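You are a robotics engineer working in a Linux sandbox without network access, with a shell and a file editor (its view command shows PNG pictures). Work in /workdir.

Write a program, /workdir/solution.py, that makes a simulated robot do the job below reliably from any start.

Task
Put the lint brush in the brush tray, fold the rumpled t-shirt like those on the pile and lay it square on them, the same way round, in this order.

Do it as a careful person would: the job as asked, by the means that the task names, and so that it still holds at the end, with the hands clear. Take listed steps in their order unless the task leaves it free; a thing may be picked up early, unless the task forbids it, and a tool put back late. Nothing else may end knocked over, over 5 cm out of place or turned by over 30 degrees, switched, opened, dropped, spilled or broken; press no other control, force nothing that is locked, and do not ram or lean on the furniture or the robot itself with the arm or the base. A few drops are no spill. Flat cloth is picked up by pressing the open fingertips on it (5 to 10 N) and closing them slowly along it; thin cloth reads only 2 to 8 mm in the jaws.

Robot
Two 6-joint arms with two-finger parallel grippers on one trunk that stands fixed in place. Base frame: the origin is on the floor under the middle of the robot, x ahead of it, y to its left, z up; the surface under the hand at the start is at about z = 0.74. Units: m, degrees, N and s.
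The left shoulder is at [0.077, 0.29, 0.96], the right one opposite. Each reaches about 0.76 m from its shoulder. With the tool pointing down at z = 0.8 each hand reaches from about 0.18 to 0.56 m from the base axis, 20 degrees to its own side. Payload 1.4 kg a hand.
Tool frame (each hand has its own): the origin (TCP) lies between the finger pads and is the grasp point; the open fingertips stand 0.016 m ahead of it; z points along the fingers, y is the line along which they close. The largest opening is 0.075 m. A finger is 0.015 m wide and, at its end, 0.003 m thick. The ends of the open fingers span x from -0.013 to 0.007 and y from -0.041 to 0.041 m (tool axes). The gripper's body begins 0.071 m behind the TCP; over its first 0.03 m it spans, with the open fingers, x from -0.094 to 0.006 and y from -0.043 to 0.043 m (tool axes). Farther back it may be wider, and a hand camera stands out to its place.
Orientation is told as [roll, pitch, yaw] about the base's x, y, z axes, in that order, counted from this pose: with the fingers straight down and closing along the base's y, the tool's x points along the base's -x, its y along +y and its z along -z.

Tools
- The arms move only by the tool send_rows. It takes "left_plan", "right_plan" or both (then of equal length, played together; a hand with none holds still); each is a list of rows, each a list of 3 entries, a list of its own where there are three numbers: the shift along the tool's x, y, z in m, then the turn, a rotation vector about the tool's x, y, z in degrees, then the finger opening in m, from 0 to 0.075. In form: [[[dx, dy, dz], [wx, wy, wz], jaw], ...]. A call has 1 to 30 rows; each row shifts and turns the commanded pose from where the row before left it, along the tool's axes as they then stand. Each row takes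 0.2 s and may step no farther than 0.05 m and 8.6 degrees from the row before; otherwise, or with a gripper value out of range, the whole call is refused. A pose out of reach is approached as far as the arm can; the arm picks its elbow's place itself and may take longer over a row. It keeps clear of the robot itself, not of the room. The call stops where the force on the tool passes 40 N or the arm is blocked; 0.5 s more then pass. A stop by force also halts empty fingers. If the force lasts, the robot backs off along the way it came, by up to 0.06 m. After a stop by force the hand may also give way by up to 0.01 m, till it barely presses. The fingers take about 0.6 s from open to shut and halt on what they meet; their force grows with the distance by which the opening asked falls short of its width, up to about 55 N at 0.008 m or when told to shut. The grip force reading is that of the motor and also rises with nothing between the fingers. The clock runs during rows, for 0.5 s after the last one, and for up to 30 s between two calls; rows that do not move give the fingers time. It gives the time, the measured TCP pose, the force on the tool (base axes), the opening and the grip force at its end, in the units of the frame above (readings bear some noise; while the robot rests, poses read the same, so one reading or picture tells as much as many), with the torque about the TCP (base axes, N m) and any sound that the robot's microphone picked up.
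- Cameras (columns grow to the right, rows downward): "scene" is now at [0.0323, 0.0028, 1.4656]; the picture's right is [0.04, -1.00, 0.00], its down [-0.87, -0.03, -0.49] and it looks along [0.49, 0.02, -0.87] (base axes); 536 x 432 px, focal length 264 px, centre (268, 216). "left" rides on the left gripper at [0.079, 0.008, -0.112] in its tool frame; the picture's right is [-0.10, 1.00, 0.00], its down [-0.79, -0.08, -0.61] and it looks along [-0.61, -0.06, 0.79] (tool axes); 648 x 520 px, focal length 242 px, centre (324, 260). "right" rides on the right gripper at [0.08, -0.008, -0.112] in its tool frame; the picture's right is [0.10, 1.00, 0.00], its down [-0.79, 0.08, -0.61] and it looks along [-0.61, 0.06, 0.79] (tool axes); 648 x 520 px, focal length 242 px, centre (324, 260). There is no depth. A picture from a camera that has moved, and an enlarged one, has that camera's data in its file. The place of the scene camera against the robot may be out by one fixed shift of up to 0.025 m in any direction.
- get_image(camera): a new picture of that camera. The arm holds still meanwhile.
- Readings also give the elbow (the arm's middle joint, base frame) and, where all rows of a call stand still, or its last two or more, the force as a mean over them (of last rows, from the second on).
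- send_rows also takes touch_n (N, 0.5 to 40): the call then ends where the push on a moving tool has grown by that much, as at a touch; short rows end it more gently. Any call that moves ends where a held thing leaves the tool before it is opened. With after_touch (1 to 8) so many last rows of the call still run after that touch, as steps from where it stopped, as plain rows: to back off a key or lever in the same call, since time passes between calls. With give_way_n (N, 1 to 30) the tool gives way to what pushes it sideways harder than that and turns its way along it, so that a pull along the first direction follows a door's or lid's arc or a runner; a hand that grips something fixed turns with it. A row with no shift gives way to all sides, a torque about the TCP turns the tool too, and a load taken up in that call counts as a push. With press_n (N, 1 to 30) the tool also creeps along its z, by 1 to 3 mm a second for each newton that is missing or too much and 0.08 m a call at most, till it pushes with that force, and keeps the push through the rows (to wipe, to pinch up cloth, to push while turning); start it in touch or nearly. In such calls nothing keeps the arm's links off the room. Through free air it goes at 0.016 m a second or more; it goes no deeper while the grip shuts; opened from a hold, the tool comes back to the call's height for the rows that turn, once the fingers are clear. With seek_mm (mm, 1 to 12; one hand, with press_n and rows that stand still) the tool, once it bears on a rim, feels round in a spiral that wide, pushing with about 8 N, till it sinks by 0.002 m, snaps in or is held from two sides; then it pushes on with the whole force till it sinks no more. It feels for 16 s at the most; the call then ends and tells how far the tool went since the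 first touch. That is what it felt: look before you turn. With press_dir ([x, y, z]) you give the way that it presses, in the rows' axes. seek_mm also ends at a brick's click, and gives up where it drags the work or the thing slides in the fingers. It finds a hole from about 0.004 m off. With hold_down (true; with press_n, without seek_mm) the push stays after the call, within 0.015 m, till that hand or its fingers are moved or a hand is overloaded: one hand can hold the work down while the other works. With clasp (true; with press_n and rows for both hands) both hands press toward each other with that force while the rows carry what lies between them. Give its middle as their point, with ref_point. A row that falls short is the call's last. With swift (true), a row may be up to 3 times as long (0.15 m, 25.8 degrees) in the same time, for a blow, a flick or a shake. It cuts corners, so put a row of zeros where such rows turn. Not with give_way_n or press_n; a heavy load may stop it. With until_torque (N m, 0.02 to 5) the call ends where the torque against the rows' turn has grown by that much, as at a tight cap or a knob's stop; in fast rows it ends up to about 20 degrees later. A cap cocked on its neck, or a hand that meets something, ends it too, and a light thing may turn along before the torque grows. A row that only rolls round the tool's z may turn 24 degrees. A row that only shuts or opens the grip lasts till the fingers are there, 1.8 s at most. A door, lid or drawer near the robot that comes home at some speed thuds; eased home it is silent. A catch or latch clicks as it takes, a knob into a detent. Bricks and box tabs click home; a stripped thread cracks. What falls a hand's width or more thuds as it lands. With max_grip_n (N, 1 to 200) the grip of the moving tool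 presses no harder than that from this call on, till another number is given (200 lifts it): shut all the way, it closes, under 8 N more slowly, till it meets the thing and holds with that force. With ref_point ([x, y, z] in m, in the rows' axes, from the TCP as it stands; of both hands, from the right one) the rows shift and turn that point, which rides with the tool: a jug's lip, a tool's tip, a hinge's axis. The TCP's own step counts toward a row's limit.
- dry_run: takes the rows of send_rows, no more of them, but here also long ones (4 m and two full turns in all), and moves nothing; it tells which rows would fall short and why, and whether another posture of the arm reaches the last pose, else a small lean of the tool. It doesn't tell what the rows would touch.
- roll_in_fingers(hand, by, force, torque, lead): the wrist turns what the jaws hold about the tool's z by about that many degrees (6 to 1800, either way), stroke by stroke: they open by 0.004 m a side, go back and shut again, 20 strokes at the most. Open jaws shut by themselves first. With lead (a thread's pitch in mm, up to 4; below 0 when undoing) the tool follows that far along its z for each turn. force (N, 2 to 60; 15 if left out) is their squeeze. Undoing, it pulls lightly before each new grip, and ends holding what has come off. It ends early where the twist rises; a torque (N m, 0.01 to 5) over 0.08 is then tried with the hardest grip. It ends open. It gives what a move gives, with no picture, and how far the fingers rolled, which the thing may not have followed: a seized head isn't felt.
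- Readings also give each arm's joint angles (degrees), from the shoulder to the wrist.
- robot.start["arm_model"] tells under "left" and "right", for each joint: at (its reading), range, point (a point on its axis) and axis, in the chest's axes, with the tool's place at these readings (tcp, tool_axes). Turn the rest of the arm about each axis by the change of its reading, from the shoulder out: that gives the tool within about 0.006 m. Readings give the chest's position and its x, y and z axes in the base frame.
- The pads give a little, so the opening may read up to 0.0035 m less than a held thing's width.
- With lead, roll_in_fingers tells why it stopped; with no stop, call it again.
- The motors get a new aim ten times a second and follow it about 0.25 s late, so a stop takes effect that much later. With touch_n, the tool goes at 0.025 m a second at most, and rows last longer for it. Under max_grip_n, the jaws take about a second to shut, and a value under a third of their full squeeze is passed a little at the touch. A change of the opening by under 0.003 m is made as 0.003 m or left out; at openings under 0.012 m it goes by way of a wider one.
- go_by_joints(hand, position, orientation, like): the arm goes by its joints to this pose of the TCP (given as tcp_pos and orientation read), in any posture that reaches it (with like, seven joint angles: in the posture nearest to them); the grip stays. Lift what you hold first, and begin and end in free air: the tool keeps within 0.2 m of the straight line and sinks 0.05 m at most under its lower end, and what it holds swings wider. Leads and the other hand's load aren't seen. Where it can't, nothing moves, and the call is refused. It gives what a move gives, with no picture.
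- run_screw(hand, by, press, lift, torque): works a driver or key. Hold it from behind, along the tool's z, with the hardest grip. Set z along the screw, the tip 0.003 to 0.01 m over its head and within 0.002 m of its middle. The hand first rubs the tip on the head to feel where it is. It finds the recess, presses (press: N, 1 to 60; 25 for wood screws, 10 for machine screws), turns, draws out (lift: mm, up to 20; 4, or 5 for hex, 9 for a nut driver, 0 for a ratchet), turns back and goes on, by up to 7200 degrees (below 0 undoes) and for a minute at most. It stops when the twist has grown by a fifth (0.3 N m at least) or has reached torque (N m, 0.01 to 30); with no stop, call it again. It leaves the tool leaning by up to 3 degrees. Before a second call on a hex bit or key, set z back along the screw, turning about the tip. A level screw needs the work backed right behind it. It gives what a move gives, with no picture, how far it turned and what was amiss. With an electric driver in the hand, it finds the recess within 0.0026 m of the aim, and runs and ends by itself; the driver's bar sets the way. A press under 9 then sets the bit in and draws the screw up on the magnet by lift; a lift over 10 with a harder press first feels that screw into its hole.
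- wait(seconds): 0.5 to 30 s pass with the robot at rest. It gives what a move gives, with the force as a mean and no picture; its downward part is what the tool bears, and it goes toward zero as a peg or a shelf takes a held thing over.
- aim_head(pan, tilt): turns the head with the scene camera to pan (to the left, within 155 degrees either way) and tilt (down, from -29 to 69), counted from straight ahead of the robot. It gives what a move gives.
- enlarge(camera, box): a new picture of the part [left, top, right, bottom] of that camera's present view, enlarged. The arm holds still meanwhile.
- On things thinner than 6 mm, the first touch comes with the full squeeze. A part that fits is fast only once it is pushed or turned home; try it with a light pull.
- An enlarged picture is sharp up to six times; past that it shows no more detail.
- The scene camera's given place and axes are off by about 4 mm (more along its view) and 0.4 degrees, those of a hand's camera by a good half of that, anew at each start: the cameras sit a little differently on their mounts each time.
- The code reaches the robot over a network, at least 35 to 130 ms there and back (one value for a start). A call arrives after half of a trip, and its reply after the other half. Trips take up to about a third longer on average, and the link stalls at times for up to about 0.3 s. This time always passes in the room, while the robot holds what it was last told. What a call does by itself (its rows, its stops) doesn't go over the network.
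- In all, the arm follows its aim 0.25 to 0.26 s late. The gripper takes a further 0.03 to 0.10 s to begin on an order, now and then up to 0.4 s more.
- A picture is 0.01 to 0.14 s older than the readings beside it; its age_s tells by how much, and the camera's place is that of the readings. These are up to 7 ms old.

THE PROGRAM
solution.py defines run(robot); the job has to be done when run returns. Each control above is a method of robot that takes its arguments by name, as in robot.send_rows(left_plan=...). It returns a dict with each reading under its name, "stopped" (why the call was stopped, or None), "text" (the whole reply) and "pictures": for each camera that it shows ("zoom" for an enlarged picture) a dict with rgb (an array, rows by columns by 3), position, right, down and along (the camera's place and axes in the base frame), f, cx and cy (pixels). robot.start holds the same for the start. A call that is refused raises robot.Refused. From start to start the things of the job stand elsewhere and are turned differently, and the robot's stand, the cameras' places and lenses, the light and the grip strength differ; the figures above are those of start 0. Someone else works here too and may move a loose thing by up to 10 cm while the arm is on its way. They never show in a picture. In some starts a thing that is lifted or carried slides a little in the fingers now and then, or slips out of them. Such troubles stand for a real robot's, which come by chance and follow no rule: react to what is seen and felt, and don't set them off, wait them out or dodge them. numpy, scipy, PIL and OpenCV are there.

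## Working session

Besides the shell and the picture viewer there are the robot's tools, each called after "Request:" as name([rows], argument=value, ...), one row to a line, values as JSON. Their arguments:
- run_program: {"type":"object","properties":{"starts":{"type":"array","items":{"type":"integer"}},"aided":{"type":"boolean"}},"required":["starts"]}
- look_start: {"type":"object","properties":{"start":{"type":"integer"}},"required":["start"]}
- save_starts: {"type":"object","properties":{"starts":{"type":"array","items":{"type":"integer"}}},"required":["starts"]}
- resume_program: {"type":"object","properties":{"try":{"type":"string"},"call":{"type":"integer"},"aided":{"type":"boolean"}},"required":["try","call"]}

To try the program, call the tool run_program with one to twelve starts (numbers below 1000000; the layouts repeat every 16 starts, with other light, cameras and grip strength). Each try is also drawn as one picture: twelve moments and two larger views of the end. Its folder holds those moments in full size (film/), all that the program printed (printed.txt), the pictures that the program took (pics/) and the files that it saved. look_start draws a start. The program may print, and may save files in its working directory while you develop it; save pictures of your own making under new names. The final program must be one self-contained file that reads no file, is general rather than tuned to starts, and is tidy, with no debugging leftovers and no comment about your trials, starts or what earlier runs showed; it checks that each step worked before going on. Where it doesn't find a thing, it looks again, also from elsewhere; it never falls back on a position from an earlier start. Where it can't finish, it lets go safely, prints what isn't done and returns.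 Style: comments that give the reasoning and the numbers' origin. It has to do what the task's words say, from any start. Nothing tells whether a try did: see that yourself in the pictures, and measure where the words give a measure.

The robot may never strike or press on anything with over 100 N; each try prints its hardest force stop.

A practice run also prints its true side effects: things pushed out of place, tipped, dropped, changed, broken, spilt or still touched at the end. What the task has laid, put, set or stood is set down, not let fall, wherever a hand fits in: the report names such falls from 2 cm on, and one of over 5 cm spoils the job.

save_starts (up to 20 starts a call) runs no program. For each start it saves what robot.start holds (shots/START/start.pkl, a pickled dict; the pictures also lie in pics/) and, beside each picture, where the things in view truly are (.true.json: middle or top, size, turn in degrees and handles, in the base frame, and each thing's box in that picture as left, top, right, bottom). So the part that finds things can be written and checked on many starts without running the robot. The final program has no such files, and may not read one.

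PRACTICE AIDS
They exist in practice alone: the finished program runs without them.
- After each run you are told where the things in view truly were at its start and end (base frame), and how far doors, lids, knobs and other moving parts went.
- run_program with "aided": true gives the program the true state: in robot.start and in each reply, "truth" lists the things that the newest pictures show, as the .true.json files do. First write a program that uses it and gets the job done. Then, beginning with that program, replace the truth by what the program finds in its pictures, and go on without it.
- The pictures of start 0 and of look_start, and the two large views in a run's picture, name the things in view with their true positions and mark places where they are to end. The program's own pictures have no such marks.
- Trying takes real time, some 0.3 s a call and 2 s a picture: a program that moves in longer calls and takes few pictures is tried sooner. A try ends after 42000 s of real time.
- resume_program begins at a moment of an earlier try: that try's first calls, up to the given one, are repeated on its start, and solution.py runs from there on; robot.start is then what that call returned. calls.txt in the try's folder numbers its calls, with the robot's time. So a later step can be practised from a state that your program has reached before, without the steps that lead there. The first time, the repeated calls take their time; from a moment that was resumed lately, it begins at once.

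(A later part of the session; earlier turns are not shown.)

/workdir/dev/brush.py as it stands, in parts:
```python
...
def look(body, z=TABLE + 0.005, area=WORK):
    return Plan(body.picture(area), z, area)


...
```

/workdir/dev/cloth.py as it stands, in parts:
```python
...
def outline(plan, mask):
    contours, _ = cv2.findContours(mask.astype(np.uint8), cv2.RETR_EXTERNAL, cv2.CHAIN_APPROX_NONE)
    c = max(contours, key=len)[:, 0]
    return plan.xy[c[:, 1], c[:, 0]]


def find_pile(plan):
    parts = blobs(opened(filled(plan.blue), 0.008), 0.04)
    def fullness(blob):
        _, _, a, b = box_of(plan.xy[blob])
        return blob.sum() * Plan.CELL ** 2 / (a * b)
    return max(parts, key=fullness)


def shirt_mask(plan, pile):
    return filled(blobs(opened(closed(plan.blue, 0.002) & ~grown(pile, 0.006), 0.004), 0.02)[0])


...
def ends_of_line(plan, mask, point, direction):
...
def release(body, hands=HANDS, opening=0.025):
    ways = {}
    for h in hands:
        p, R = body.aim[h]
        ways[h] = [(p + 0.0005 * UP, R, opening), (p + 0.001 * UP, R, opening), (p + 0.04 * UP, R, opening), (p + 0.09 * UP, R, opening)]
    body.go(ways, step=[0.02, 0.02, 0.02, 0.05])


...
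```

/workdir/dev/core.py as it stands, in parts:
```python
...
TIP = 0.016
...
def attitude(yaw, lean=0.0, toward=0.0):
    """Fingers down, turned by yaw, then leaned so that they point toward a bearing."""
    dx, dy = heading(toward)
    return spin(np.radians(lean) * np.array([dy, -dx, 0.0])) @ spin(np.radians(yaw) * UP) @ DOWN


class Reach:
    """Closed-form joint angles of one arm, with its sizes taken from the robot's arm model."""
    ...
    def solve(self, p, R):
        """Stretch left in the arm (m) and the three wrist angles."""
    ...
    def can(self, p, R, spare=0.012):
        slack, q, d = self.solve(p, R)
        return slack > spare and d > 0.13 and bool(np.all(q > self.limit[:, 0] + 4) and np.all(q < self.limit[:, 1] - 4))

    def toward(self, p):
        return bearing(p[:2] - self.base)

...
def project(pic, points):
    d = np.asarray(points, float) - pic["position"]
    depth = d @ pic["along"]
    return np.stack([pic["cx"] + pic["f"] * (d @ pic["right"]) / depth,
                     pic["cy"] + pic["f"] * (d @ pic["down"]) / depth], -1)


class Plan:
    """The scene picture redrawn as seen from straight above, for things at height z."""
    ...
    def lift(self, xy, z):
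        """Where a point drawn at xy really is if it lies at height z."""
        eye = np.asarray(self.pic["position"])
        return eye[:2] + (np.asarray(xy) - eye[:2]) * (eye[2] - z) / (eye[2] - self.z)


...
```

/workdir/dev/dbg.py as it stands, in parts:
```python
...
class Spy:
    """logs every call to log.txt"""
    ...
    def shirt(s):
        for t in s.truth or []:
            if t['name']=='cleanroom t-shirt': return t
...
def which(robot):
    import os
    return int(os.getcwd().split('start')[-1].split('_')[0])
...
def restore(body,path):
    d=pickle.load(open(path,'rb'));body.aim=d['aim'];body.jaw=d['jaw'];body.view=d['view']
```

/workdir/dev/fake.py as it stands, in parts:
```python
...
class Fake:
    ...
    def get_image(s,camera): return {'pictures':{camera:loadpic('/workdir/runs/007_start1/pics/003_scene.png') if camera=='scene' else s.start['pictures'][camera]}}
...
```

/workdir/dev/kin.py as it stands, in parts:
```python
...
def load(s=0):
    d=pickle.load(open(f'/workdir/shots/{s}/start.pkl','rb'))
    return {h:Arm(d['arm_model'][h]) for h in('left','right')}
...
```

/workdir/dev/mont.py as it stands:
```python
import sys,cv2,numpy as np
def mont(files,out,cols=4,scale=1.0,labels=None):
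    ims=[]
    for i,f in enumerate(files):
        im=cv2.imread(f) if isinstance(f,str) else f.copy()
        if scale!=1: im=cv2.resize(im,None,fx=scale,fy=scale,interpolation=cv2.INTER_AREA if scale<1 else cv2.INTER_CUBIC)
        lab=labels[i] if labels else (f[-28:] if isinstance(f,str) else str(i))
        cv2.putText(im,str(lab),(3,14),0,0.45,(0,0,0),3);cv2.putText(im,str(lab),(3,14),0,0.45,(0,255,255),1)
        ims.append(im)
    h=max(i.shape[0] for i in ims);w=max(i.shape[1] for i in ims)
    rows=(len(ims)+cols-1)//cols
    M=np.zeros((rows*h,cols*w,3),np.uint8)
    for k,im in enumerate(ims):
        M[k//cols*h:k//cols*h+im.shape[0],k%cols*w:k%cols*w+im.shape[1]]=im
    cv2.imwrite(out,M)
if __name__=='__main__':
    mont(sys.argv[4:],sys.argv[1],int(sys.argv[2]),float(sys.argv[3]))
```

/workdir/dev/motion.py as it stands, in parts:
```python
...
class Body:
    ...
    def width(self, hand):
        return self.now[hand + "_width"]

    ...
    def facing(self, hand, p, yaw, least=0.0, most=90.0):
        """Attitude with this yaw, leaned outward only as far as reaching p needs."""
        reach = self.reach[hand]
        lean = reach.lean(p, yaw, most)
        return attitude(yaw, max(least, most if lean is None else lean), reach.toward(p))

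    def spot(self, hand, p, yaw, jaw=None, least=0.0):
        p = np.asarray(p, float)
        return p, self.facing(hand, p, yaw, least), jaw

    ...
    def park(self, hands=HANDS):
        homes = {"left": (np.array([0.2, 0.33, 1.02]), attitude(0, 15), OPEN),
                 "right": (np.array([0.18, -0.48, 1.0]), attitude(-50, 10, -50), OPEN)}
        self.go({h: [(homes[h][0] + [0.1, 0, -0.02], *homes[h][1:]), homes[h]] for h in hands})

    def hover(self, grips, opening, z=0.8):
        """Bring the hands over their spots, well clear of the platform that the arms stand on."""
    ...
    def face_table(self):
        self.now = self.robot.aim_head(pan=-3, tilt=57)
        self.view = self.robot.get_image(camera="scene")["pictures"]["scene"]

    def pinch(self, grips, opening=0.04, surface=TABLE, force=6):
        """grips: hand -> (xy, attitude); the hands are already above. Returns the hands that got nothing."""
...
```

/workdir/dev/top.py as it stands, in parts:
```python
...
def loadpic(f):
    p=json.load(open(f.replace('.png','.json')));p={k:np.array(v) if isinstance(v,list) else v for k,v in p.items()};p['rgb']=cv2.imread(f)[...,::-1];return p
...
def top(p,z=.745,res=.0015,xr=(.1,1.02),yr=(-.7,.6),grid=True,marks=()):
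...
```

View /workdir/view/a.png

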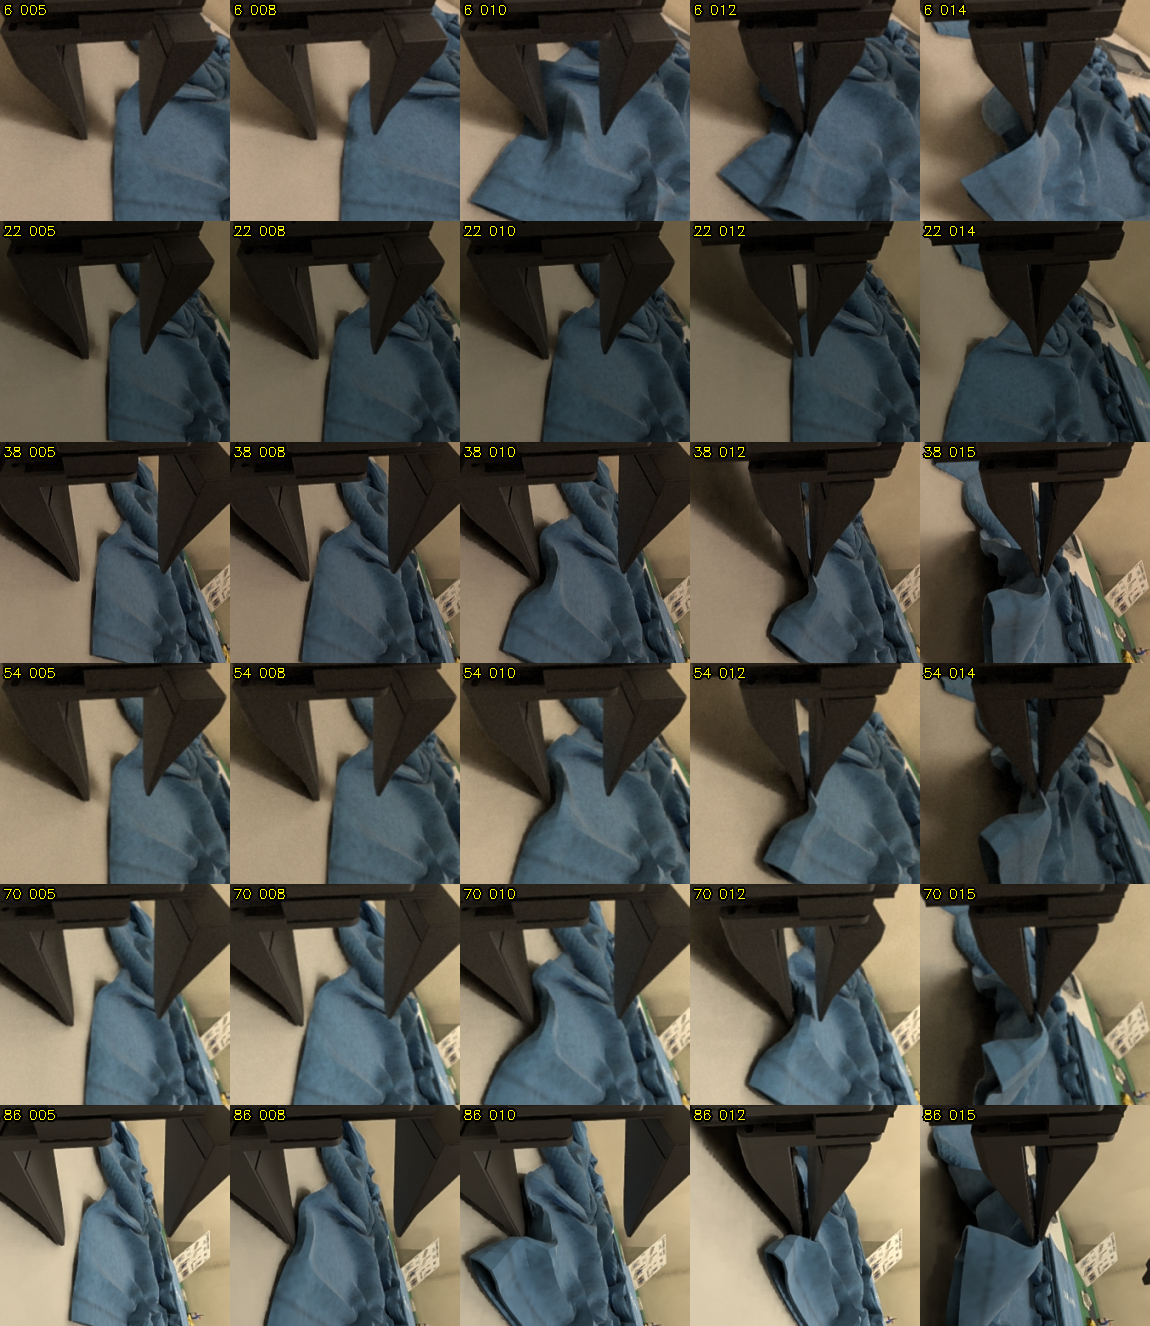

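```bash
cd /workdir; cat > solution.py <<'EOF'
import sys;sys.path.insert(0,'/workdir/dev')
from cloth import *
import dbg
def run(robot):
    robot=dbg.Spy(robot);b=Body(robot);dbg.restore(b,'/workdir/runs/010_start2/state_strip.pkl')
    def test(spots,yaw,opening,force):
        g={h:(np.array(xy),b.facing(h,at(xy,.79),yaw*(1 if h=='right' else -1))) for h,xy in spots.items()}
        b.hover(g,opening)
        b.pinch(g,opening,force=force)
        b.go({h:(at(xy,.81),None,None) for h,xy in spots.items()})
        for h in g: robot.get_image(camera=h)
        robot.get_image(camera='scene')
        print(spots,yaw,opening,force,[b.width(h) for h in g],robot.shirt()['own_corners'])
        b.go({h:(at(xy,.765),None,None) for h,xy in spots.items()})
        release(b,list(g),opening)
    test({'left':(.425,.275),'right':(.345,-.225)},90,.035,14)
    test({'left':(.505,.24),'right':(.515,-.215)},0,.035,24)
    b.park();look(b)
EOF
```

```text
(no output)
```

Request:
resume_program(try="010_start2", call=61, aided=true)

```text
start 2: the program ran to its end; ended at 171 s after 22 calls; force stops 0; side effects: none; picture: runs/014_start2/film.png
truly, at the start (base frame, m): lint brush middle [0.332, 0.304, 0.752], turned -35.0 degrees; brush tray top [0.738, -0.373, 0.744], turned -80.0 degrees; cleanroom t-shirt middle [0.451, -0.041, 0.754], its own corners (two of the hem, then the upper outer ends) [[0.212, 0.164, 0.742], [0.201, -0.19, 0.764], [0.577, -0.237, 0.743], [0.594, 0.231, 0.747]], the middle of its top edge [0.597, -0.049, 0.77], 44% lying open; folded cleanroom t-shirt middle [0.367, -0.396, 0.769], turned -89.0 degrees; folded cleanroom t-shirt middle [0.385, -0.403, 0.749], turned -91.0 degrees
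truly, at the end (base frame, m): lint brush middle [0.729, -0.387, 0.756], turned -76.0 degrees; brush tray top [0.729, -0.372, 0.744], turned -79.0 degrees; cleanroom t-shirt middle [0.426, 0.105, 0.748], its own corners (two of the hem, then the upper outer ends) [[0.368, -0.248, 0.742], [0.513, -0.235, 0.742], [0.426, 0.286, 0.757], [0.517, 0.247, 0.741]], the middle of its top edge [0.408, 0.409, 0.747], 49% lying open; folded cleanroom t-shirt middle [0.367, -0.396, 0.769], turned -89.0 degrees; folded cleanroom t-shirt middle [0.385, -0.403, 0.749], turned -91.0 degrees
{'left': (0.425, 0.275), 'right': (0.345, -0.225)} 90 0.035 14 [0.004, 0.0023] [[0.369, -0.248, 0.742], [0.512, -0.236, 0.742], [0.427, 0.285, 0.781], [0.515, 0.248, 0.741]]
{'left': (0.505, 0.24), 'right': (0.515, -0.215)} 0 0.035 24 [0.0021, 0.0021] [[0.368, -0.248, 0.742], [0.512, -0.236, 0.742], [0.426, 0.286, 0.757], [0.516, 0.247, 0.741]]
```

```bash
cd /workdir; cat > solution.py <<'EOF'
import sys;sys.path.insert(0,'/workdir/dev')
from cloth import *
import dbg
def run(robot):
    n=dbg.which(robot)//16;robot=dbg.Spy(robot);b=Body(robot);b.face_table();b.park()
    plan=look(b);pile=find_pile(plan);mask=shirt_mask(plan,pile);edge=outline(plan,mask)
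    tip=edge[np.argmax(edge@[.6,1])]
    dy,inset,w,force=[(.19,.025,.022,4),(.19,.035,.022,4),(.22,.03,.022,4),(.22,.04,.022,4),(.22,.03,.03,7),(.25,.035,.022,4)][n]
    crest=plan.lift(ends_of_line(plan,mask,tip-[0,dy],np.array([1.,0]))[1],TABLE+.015)
    L=crest-[inset,0]
    R=attitude(-90,0,0) if b.reach['left'].can(at(L,.79),attitude(-90)) else None
    for lean in range(0,60,2):
        R=attitude(-90,lean,-35)
        if b.reach['left'].can(at(L,.8),R,.012): break
    g={'left':(L,R)}
    b.hover(g,w,.81);robot.get_image(camera='left')
    b.pinch(g,w,force=force);robot.get_image(camera='left')
    print(n,crest,lean,b.width('left'))
    b.go({'left':[b.spot('left',at(L+[.04,.0],.82),-90),b.spot('left',at(L+[.11,.02],.8),-90),b.spot('left',at(L+[.12,.02],.765),-90)]},step=.025)
    release(b,['left']);b.park(['left']);look(b)
EOF
```

```text
(no output)
```

Request:
run_program(starts=[6,22,38,54,70,86])

```text
start 6: the program ran to its end; ended at 27 s after 14 calls; force stops 0; side effects: none; picture: runs/015_start6/film.png
truly, at the start (base frame, m): lint brush middle [0.502, 0.333, 0.752], turned 4.0 degrees; brush tray top [0.71, -0.353, 0.744], turned -71.0 degrees; cleanroom t-shirt middle [0.451, -0.041, 0.754], its own corners (two of the hem, then the upper outer ends) [[0.212, 0.164, 0.742], [0.201, -0.19, 0.764], [0.577, -0.237, 0.743], [0.594, 0.231, 0.747]], the middle of its top edge [0.597, -0.049, 0.77], 44% lying open; folded cleanroom t-shirt middle [0.366, -0.396, 0.769], turned -89.0 degrees; folded cleanroom t-shirt middle [0.384, -0.403, 0.749], turned -92.0 degrees
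truly, at the end (base frame, m): lint brush middle [0.502, 0.333, 0.752], turned 4.0 degrees; brush tray top [0.71, -0.353, 0.744], turned -71.0 degrees; cleanroom t-shirt middle [0.454, -0.041, 0.753], its own corners (two of the hem, then the upper outer ends) [[0.212, 0.164, 0.742], [0.201, -0.19, 0.764], [0.577, -0.237, 0.743], [0.598, 0.238, 0.746]], the middle of its top edge [0.609, -0.053, 0.765], 46% lying open; folded cleanroom t-shirt middle [0.366, -0.396, 0.769], turned -89.0 degrees; folded cleanroom t-shirt middle [0.384, -0.403, 0.749], turned -92.0 degrees
0 [0.60795457 0.04136203] 22 0.0

start 22: the program ran to its end; ended at 26 s after 14 calls; force stops 0; side effects: none; picture: runs/015_start22/film.png
truly, at the start (base frame, m): lint brush middle [0.502, 0.333, 0.752], turned 4.0 degrees; cleanroom t-shirt middle [0.451, -0.041, 0.754], its own corners (two of the hem, then the upper outer ends) [[0.212, 0.164, 0.742], [0.201, -0.19, 0.764], [0.577, -0.237, 0.743], [0.594, 0.231, 0.747]], the middle of its top edge [0.597, -0.049, 0.77], 44% lying open; folded cleanroom t-shirt middle [0.366, -0.396, 0.769], turned -89.0 degrees; folded cleanroom t-shirt middle [0.384, -0.403, 0.749], turned -92.0 degrees
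truly, at the end (base frame, m): lint brush middle [0.502, 0.333, 0.752], turned 4.0 degrees; brush tray top [0.71, -0.353, 0.744], turned -71.0 degrees; cleanroom t-shirt middle [0.454, -0.041, 0.753], its own corners (two of the hem, then the upper outer ends) [[0.212, 0.164, 0.742], [0.201, -0.19, 0.764], [0.577, -0.237, 0.743], [0.596, 0.235, 0.746]], the middle of its top edge [0.606, -0.054, 0.767], 45% lying open; folded cleanroom t-shirt middle [0.366, -0.396, 0.769], turned -89.0 degrees; folded cleanroom t-shirt middle [0.384, -0.403, 0.749], turned -92.0 degrees
1 [0.61781181 0.04924975] 20 0.0

start 38: the program ran to its end; ended at 27 s after 14 calls; force stops 0; side effects: none; picture: runs/015_start38/film.png
truly, at the start (base frame, m): lint brush middle [0.502, 0.333, 0.752], turned 4.0 degrees; cleanroom t-shirt middle [0.451, -0.041, 0.754], its own corners (two of the hem, then the upper outer ends) [[0.212, 0.164, 0.742], [0.201, -0.19, 0.764], [0.577, -0.237, 0.743], [0.594, 0.231, 0.747]], the middle of its top edge [0.597, -0.049, 0.77], 44% lying open; folded cleanroom t-shirt middle [0.366, -0.396, 0.769], turned -89.0 degrees; folded cleanroom t-shirt middle [0.384, -0.403, 0.749], turned -92.0 degrees
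truly, at the end (base frame, m): lint brush middle [0.502, 0.333, 0.752], turned 4.0 degrees; brush tray top [0.71, -0.353, 0.744], turned -71.0 degrees; cleanroom t-shirt middle [0.475, -0.043, 0.752], its own corners (two of the hem, then the upper outer ends) [[0.212, 0.164, 0.742], [0.201, -0.19, 0.764], [0.58, -0.246, 0.742], [0.616, 0.229, 0.747]], the middle of its top edge [0.672, -0.049, 0.742], 52% lying open; folded cleanroom t-shirt middle [0.366, -0.396, 0.769], turned -89.0 degrees; folded cleanroom t-shirt middle [0.384, -0.403, 0.749], turned -92.0 degrees
2 [0.60597896 0.01375456] 24 0.0027

start 54: the program ran to its end; ended at 23 s after 14 calls; force stops 0; side effects: none; picture: runs/015_start54/film.png
truly, at the start (base frame, m): lint brush middle [0.502, 0.333, 0.752], turned 4.0 degrees; cleanroom t-shirt middle [0.451, -0.041, 0.754], its own corners (two of the hem, then the upper outer ends) [[0.212, 0.164, 0.742], [0.201, -0.19, 0.764], [0.577, -0.237, 0.743], [0.594, 0.231, 0.747]], the middle of its top edge [0.597, -0.049, 0.77], 44% lying open; folded cleanroom t-shirt middle [0.366, -0.396, 0.769], turned -89.0 degrees; folded cleanroom t-shirt middle [0.384, -0.403, 0.749], turned -92.0 degrees
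truly, at the end (base frame, m): lint brush middle [0.502, 0.333, 0.752], turned 4.0 degrees; brush tray top [0.71, -0.353, 0.744], turned -71.0 degrees; cleanroom t-shirt middle [0.465, -0.041, 0.753], its own corners (two of the hem, then the upper outer ends) [[0.212, 0.164, 0.742], [0.201, -0.19, 0.764], [0.577, -0.24, 0.743], [0.613, 0.237, 0.746]], the middle of its top edge [0.663, -0.067, 0.741], 51% lying open; folded cleanroom t-shirt middle [0.366, -0.396, 0.769], turned -89.0 degrees; folded cleanroom t-shirt middle [0.384, -0.403, 0.749], turned -92.0 degrees
3 [0.62767157 0.02164381] 24 0.0023

start 70: the program ran to its end; ended at 24 s after 14 calls; force stops 0; side effects: none; picture: runs/015_start70/film.png
truly, at the start (base frame, m): lint brush middle [0.502, 0.333, 0.752], turned 4.0 degrees; brush tray top [0.71, -0.353, 0.744], turned -71.0 degrees; cleanroom t-shirt middle [0.451, -0.041, 0.754], its own corners (two of the hem, then the upper outer ends) [[0.212, 0.164, 0.742], [0.201, -0.19, 0.764], [0.577, -0.237, 0.743], [0.594, 0.231, 0.747]], the middle of its top edge [0.597, -0.049, 0.77], 44% lying open; folded cleanroom t-shirt middle [0.366, -0.396, 0.769], turned -89.0 degrees; folded cleanroom t-shirt middle [0.384, -0.403, 0.749], turned -92.0 degrees
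truly, at the end (base frame, m): lint brush middle [0.502, 0.333, 0.752], turned 4.0 degrees; brush tray top [0.71, -0.353, 0.744], turned -71.0 degrees; cleanroom t-shirt middle [0.478, -0.041, 0.752], its own corners (two of the hem, then the upper outer ends) [[0.211, 0.164, 0.742], [0.201, -0.19, 0.764], [0.578, -0.246, 0.743], [0.629, 0.233, 0.746]], the middle of its top edge [0.675, -0.053, 0.742], 53% lying open; folded cleanroom t-shirt middle [0.366, -0.396, 0.769], turned -89.0 degrees; folded cleanroom t-shirt middle [0.384, -0.403, 0.749], turned -92.0 degrees
4 [0.63161946 0.01769854] 28 0.0032

start 86: the program ran to its end; ended at 23 s after 14 calls; force stops 0; side effects: none; picture: runs/015_start86/film.png
truly, at the start (base frame, m): lint brush middle [0.502, 0.333, 0.752], turned 4.0 degrees; cleanroom t-shirt middle [0.451, -0.041, 0.754], its own corners (two of the hem, then the upper outer ends) [[0.212, 0.164, 0.742], [0.201, -0.19, 0.764], [0.577, -0.237, 0.743], [0.594, 0.231, 0.747]], the middle of its top edge [0.597, -0.049, 0.77], 44% lying open; folded cleanroom t-shirt middle [0.366, -0.396, 0.769], turned -89.0 degrees; folded cleanroom t-shirt middle [0.384, -0.403, 0.749], turned -92.0 degrees
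truly, at the end (base frame, m): lint brush middle [0.502, 0.333, 0.752], turned 4.0 degrees; brush tray top [0.71, -0.353, 0.744], turned -71.0 degrees; cleanroom t-shirt middle [0.451, -0.04, 0.753], its own corners (two of the hem, then the upper outer ends) [[0.212, 0.164, 0.742], [0.201, -0.19, 0.764], [0.577, -0.238, 0.743], [0.594, 0.237, 0.747]], the middle of its top edge [0.594, -0.049, 0.767], 45% lying open; folded cleanroom t-shirt middle [0.366, -0.396, 0.769], turned -89.0 degrees; folded cleanroom t-shirt middle [0.384, -0.403, 0.749], turned -92.0 degrees
5 [ 0.6335912  -0.01976728] 32 0.0007
```

```bash
cd /workdir; python3 - <<'EOF'
import cv2,sys,glob
sys.path.insert(0,'dev')
from mont import mont
from top import *
ims=[];lab=[]
for s in (6,22,38,54,70,86):
    fs=sorted(glob.glob(f'runs/015_start{s}/pics/*_left.png'))[1:]
    for f in fs: ims.append(cv2.imread(f)[110:330,180:480][::-1,::-1]);lab.append(f'{s} {f[-12:-9]}')
    p=loadpic(sorted(glob.glob(f'runs/015_start{s}/pics/*_zoom.png'))[-1]);p['position']=p['position']+[.004,.001,-.013]
    ims.append(top(p,res=.0016,xr=(.42,.77),yr=(-.2,.28)));lab.append('')
mont(ims,'view/a.png',3,1,lab)
EOF
```

```text
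(no output)
```

View /workdir/view/a.png

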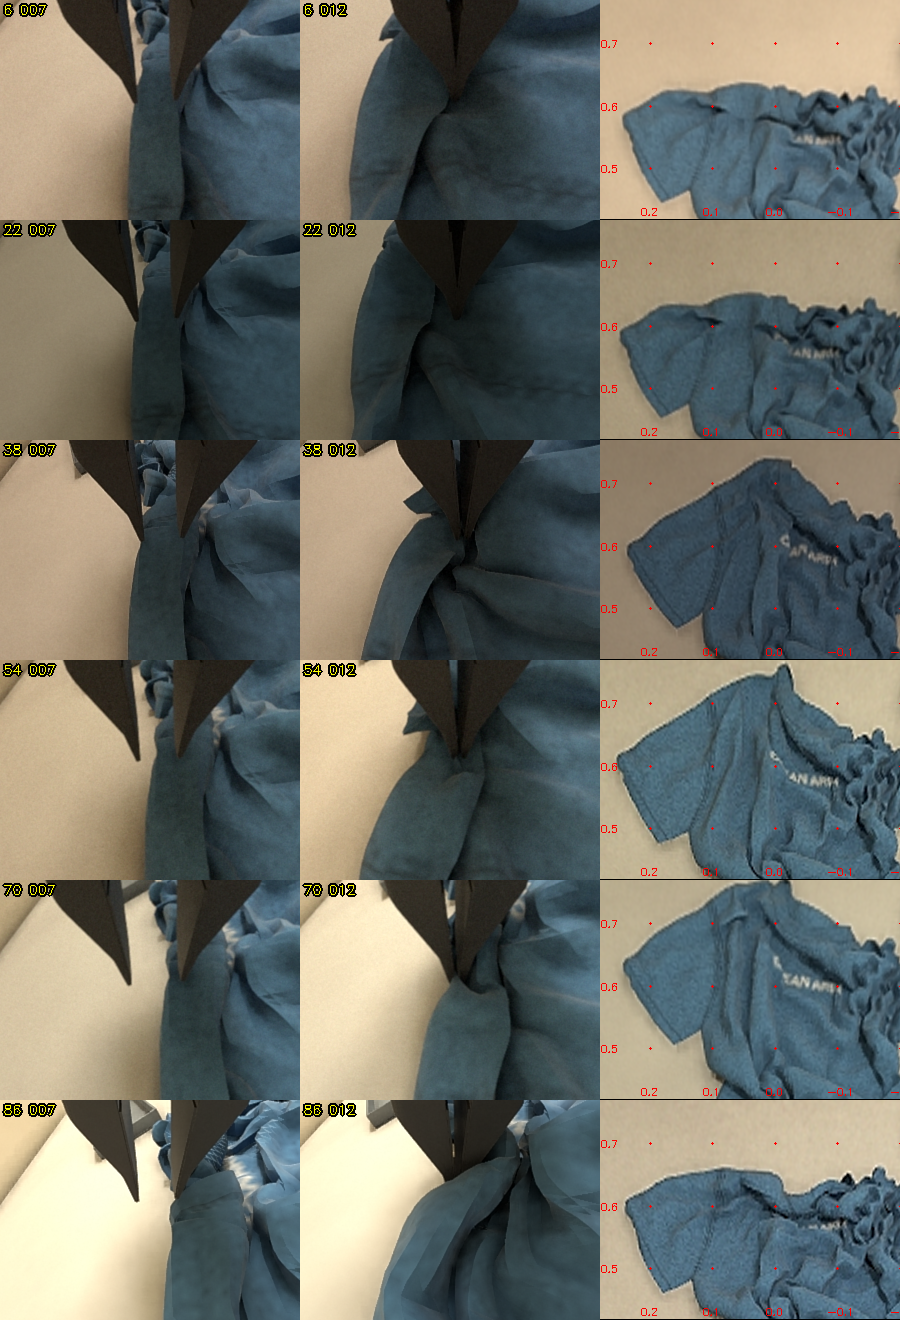

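```bash
cd /workdir; cat > /tmp/reg.py <<'EOF'
import sys,glob,time
sys.path.insert(0,'/workdir/dev')
from top import *
from mont import mont
from cloth import *
def hand_plan(pic,xy,z,r=.12):
    n=round(r/Plan.CELL);rows,cols=np.mgrid[-n:n+1,-n:n+1]
    pts=np.dstack([xy[0]-Plan.CELL*rows,xy[1]-Plan.CELL*cols,np.full(rows.shape,z)])
    uv=project(pic,pts).astype(np.float32)-.5
    rgb=cv2.remap(cv2.GaussianBlur(np.ascontiguousarray(pic['rgb']),(0,0),1.2),uv[...,0],uv[...,1],cv2.INTER_LINEAR)
    return rgb
ims=[]
fs=[sorted(glob.glob(f'runs/015_start{s}/pics/*_left.png'))[1] for s in (6,22,86)]+[f for s in (0,1,2) for f in sorted(glob.glob(f'runs/010_start{s}/pics/05?_[lr]*.png'))]
for f in fs:
    p=loadpic(f);tcp=p['position']+.137*(p['along']*.98+p['down']*.0)
    rgb=hand_plan(p,tcp[:2],.745).astype(np.float32)+4
    c=np.log(rgb[...,2]/rgb[...,0]);g=rgb.mean(-1)
    print(f[5:],np.round(np.percentile(c,[2,15,35,65,85,98]),2),np.round(np.percentile(g,[5,25,50,75,95])))
    ims.append(np.hstack([rgb[...,::-1].clip(0,255).astype(np.uint8),cv2.applyColorMap(np.clip(128+c*128,0,255).astype(np.uint8),cv2.COLORMAP_JET)]))
mont(ims,'view/a.png',3,1.6,['']*20)
EOF
python3 /tmp/reg.py
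```

```text
015_start6/pics/007_left.png [-0.4  -0.32  0.    0.36  0.41  0.46] [  4.  55.  86. 116. 181.]
015_start22/pics/007_left.png [-0.42 -0.33  0.    0.4   0.44  0.53] [  4.  39.  62.  85. 131.]
015_start86/pics/007_left.png [-0.32 -0.25 -0.11  0.32  0.43  0.52] [  4.  71. 108. 205. 247.]
010_start0/pics/052_left.png [-0.49 -0.42 -0.31  0.26  0.39  0.45] [ 32.  53.  83. 117. 149.]
010_start0/pics/053_right.png [-0.37 -0.33 -0.32  0.3   0.35  0.37] [ 35.  62.  81. 155. 163.]
010_start1/pics/053_left.png [-0.41 -0.35 -0.23  0.4   0.47  0.5 ] [ 36.  70.  98. 123. 169.]
010_start1/pics/054_right.png [-0.19 -0.18 -0.16  0.43  0.5   0.53] [ 47.  82. 105. 187. 199.]
010_start2/pics/056_left.png [-0.51 -0.43 -0.31  0.32  0.37  0.4 ] [ 35.  65.  91. 109. 161.]
010_start2/pics/057_right.png [-0.27 -0.23 -0.22  0.39  0.49  0.53] [ 22.  42.  55. 101. 116.]
```

View /workdir/view/a.png

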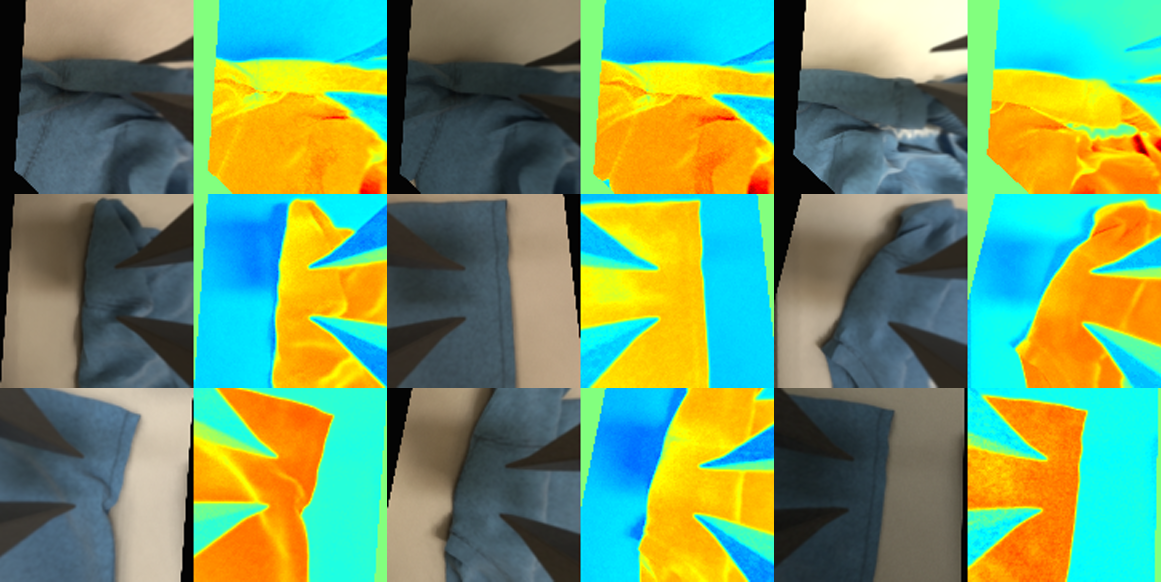

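```bash
cd /workdir; for s in 22 54 70 86; do grep -B4 -A3 press_n runs/015_start$s/log.txt | grep '^  *l' | cut -c1-110; echo; done; python3 - <<'EOF'
import pickle,sys,numpy as np
sys.path.insert(0,'dev')
from core import *
s=pickle.load(open('/workdir/shots/1/start.pkl','rb'))
r=Reach(s['arm_model']['left'],s['chest position'])
def best(tip,yaws=(-140,-90,-50,0,40)):
    out=[]
    for yaw in yaws:
        b=max(((r.solve(tip-TIP*A[:,2],A)[0],l) for l in range(0,131,5) for A in [attitude(yaw,l,r.toward(tip))] if r.can(tip-TIP*A[:,2],A,-1)),default=None)
        out.append(b and (round(b[0],3),b[1]))
    return out
for p in [(.51,-.28,.785),(.54,-.265,1.14),(.74,.4,1.28),(.19,-.28,1.13),(.35,-.28,1.05)]: print(p,best(np.array(p)))
EOF
```

```text
      l [0.5802, 0.0485, 0.8152] [16.6, -11.2, -91.3] F [-13.5, 7.4, 0.5] w 0.022 g 0.0
      l [0.5812, 0.0482, 0.7694] [17.8, -11.7, -91.6] F [3.7, -1.8, 2.4] w 0.022 g 0.7
      l [0.5891, 0.0452, 0.7589] [20.1, -12.3, -92.2] F [-5.4, 2.6, 8.0] w 0.0 g 8.9
      l [0.572, 0.055, 0.7632] [15.3, -10.0, -91.3] F [1.6, -1.2, 0.6] w 0.0 g 8.8

      l [0.586, 0.0213, 0.8157] [20.0, -13.2, -92.0] F [-0.4, 0.8, 0.1] w 0.022 g 0.1
      l [0.5843, 0.022, 0.7689] [20.9, -13.7, -92.2] F [2.6, -1.8, 2.8] w 0.022 g 0.1
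      l [0.593, 0.0177, 0.7624] [23.3, -14.6, -93.0] F [-4.6, 1.2, 6.4] w 0.0023 g 32.3
      l [0.5785, 0.0273, 0.7687] [19.3, -12.5, -92.1] F [-3.5, 1.2, -4.3] w 0.0023 g 32.6

      l [0.5962, 0.0171, 0.813] [23.0, -15.2, -92.8] F [-13.4, 6.5, 0.0] w 0.0297 g 0.1
      l [0.6021, 0.0166, 0.7773] [25.3, -16.3, -93.4] F [1.6, -1.6, 2.7] w 0.0296 g 0.1
      l [0.6155, 0.0102, 0.7632] [28.9, -17.5, -94.7] F [-5.4, 1.6, 8.4] w 0.0032 g 33.0
      l [0.6023, 0.019, 0.7689] [25.1, -15.7, -93.7] F [12.0, -8.1, -2.5] w 0.0032 g 32.1

      l [0.5947, -0.0218, 0.8132] [27.0, -17.6, -94.0] F [-1.8, 0.6, 0.6] w 0.0216 g 0.0
      l [0.5971, -0.02, 0.773] [28.6, -18.4, -94.4] F [-6.3, 3.5, 4.0] w 0.0216 g 0.2
      l [0.6024, -0.0231, 0.7605] [30.5, -19.1, -95.2] F [-1.8, 1.9, 5.5] w 0.0007 g 0.1
      l [0.5865, -0.0125, 0.7645] [25.6, -16.7, -93.9] F [0.5, 0.9, 0.8] w 0.0007 g 0.0

(0.51, -0.28, 0.785) [(np.float64(0.036), 75), (np.float64(0.039), 85), (np.float64(0.041), 85), (np.float64(0.037), 80), (np.float64(0.036), 75)]
(0.54, -0.265, 1.14) [(np.float64(0.027), 105), (np.float64(0.03), 110), (np.float64(0.033), 115), (np.float64(0.03), 110), (np.float64(0.027), 105)]
(0.74, 0.4, 1.28) [None, (np.float64(0.031), 115), (np.float64(0.032), 120), (np.float64(0.036), 125), (np.float64(0.035), 125)]
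(0.19, -0.28, 1.13) [(np.float64(0.172), 110), (np.float64(0.177), 115), (np.float64(0.176), 115), (np.float64(0.171), 110), (np.float64(0.008), 45)]
(0.35, -0.28, 1.05) [(np.float64(0.136), 100), (np.float64(0.14), 105), (np.float64(0.141), 110), (np.float64(0.136), 105), (np.float64(0.136), 95)]
```

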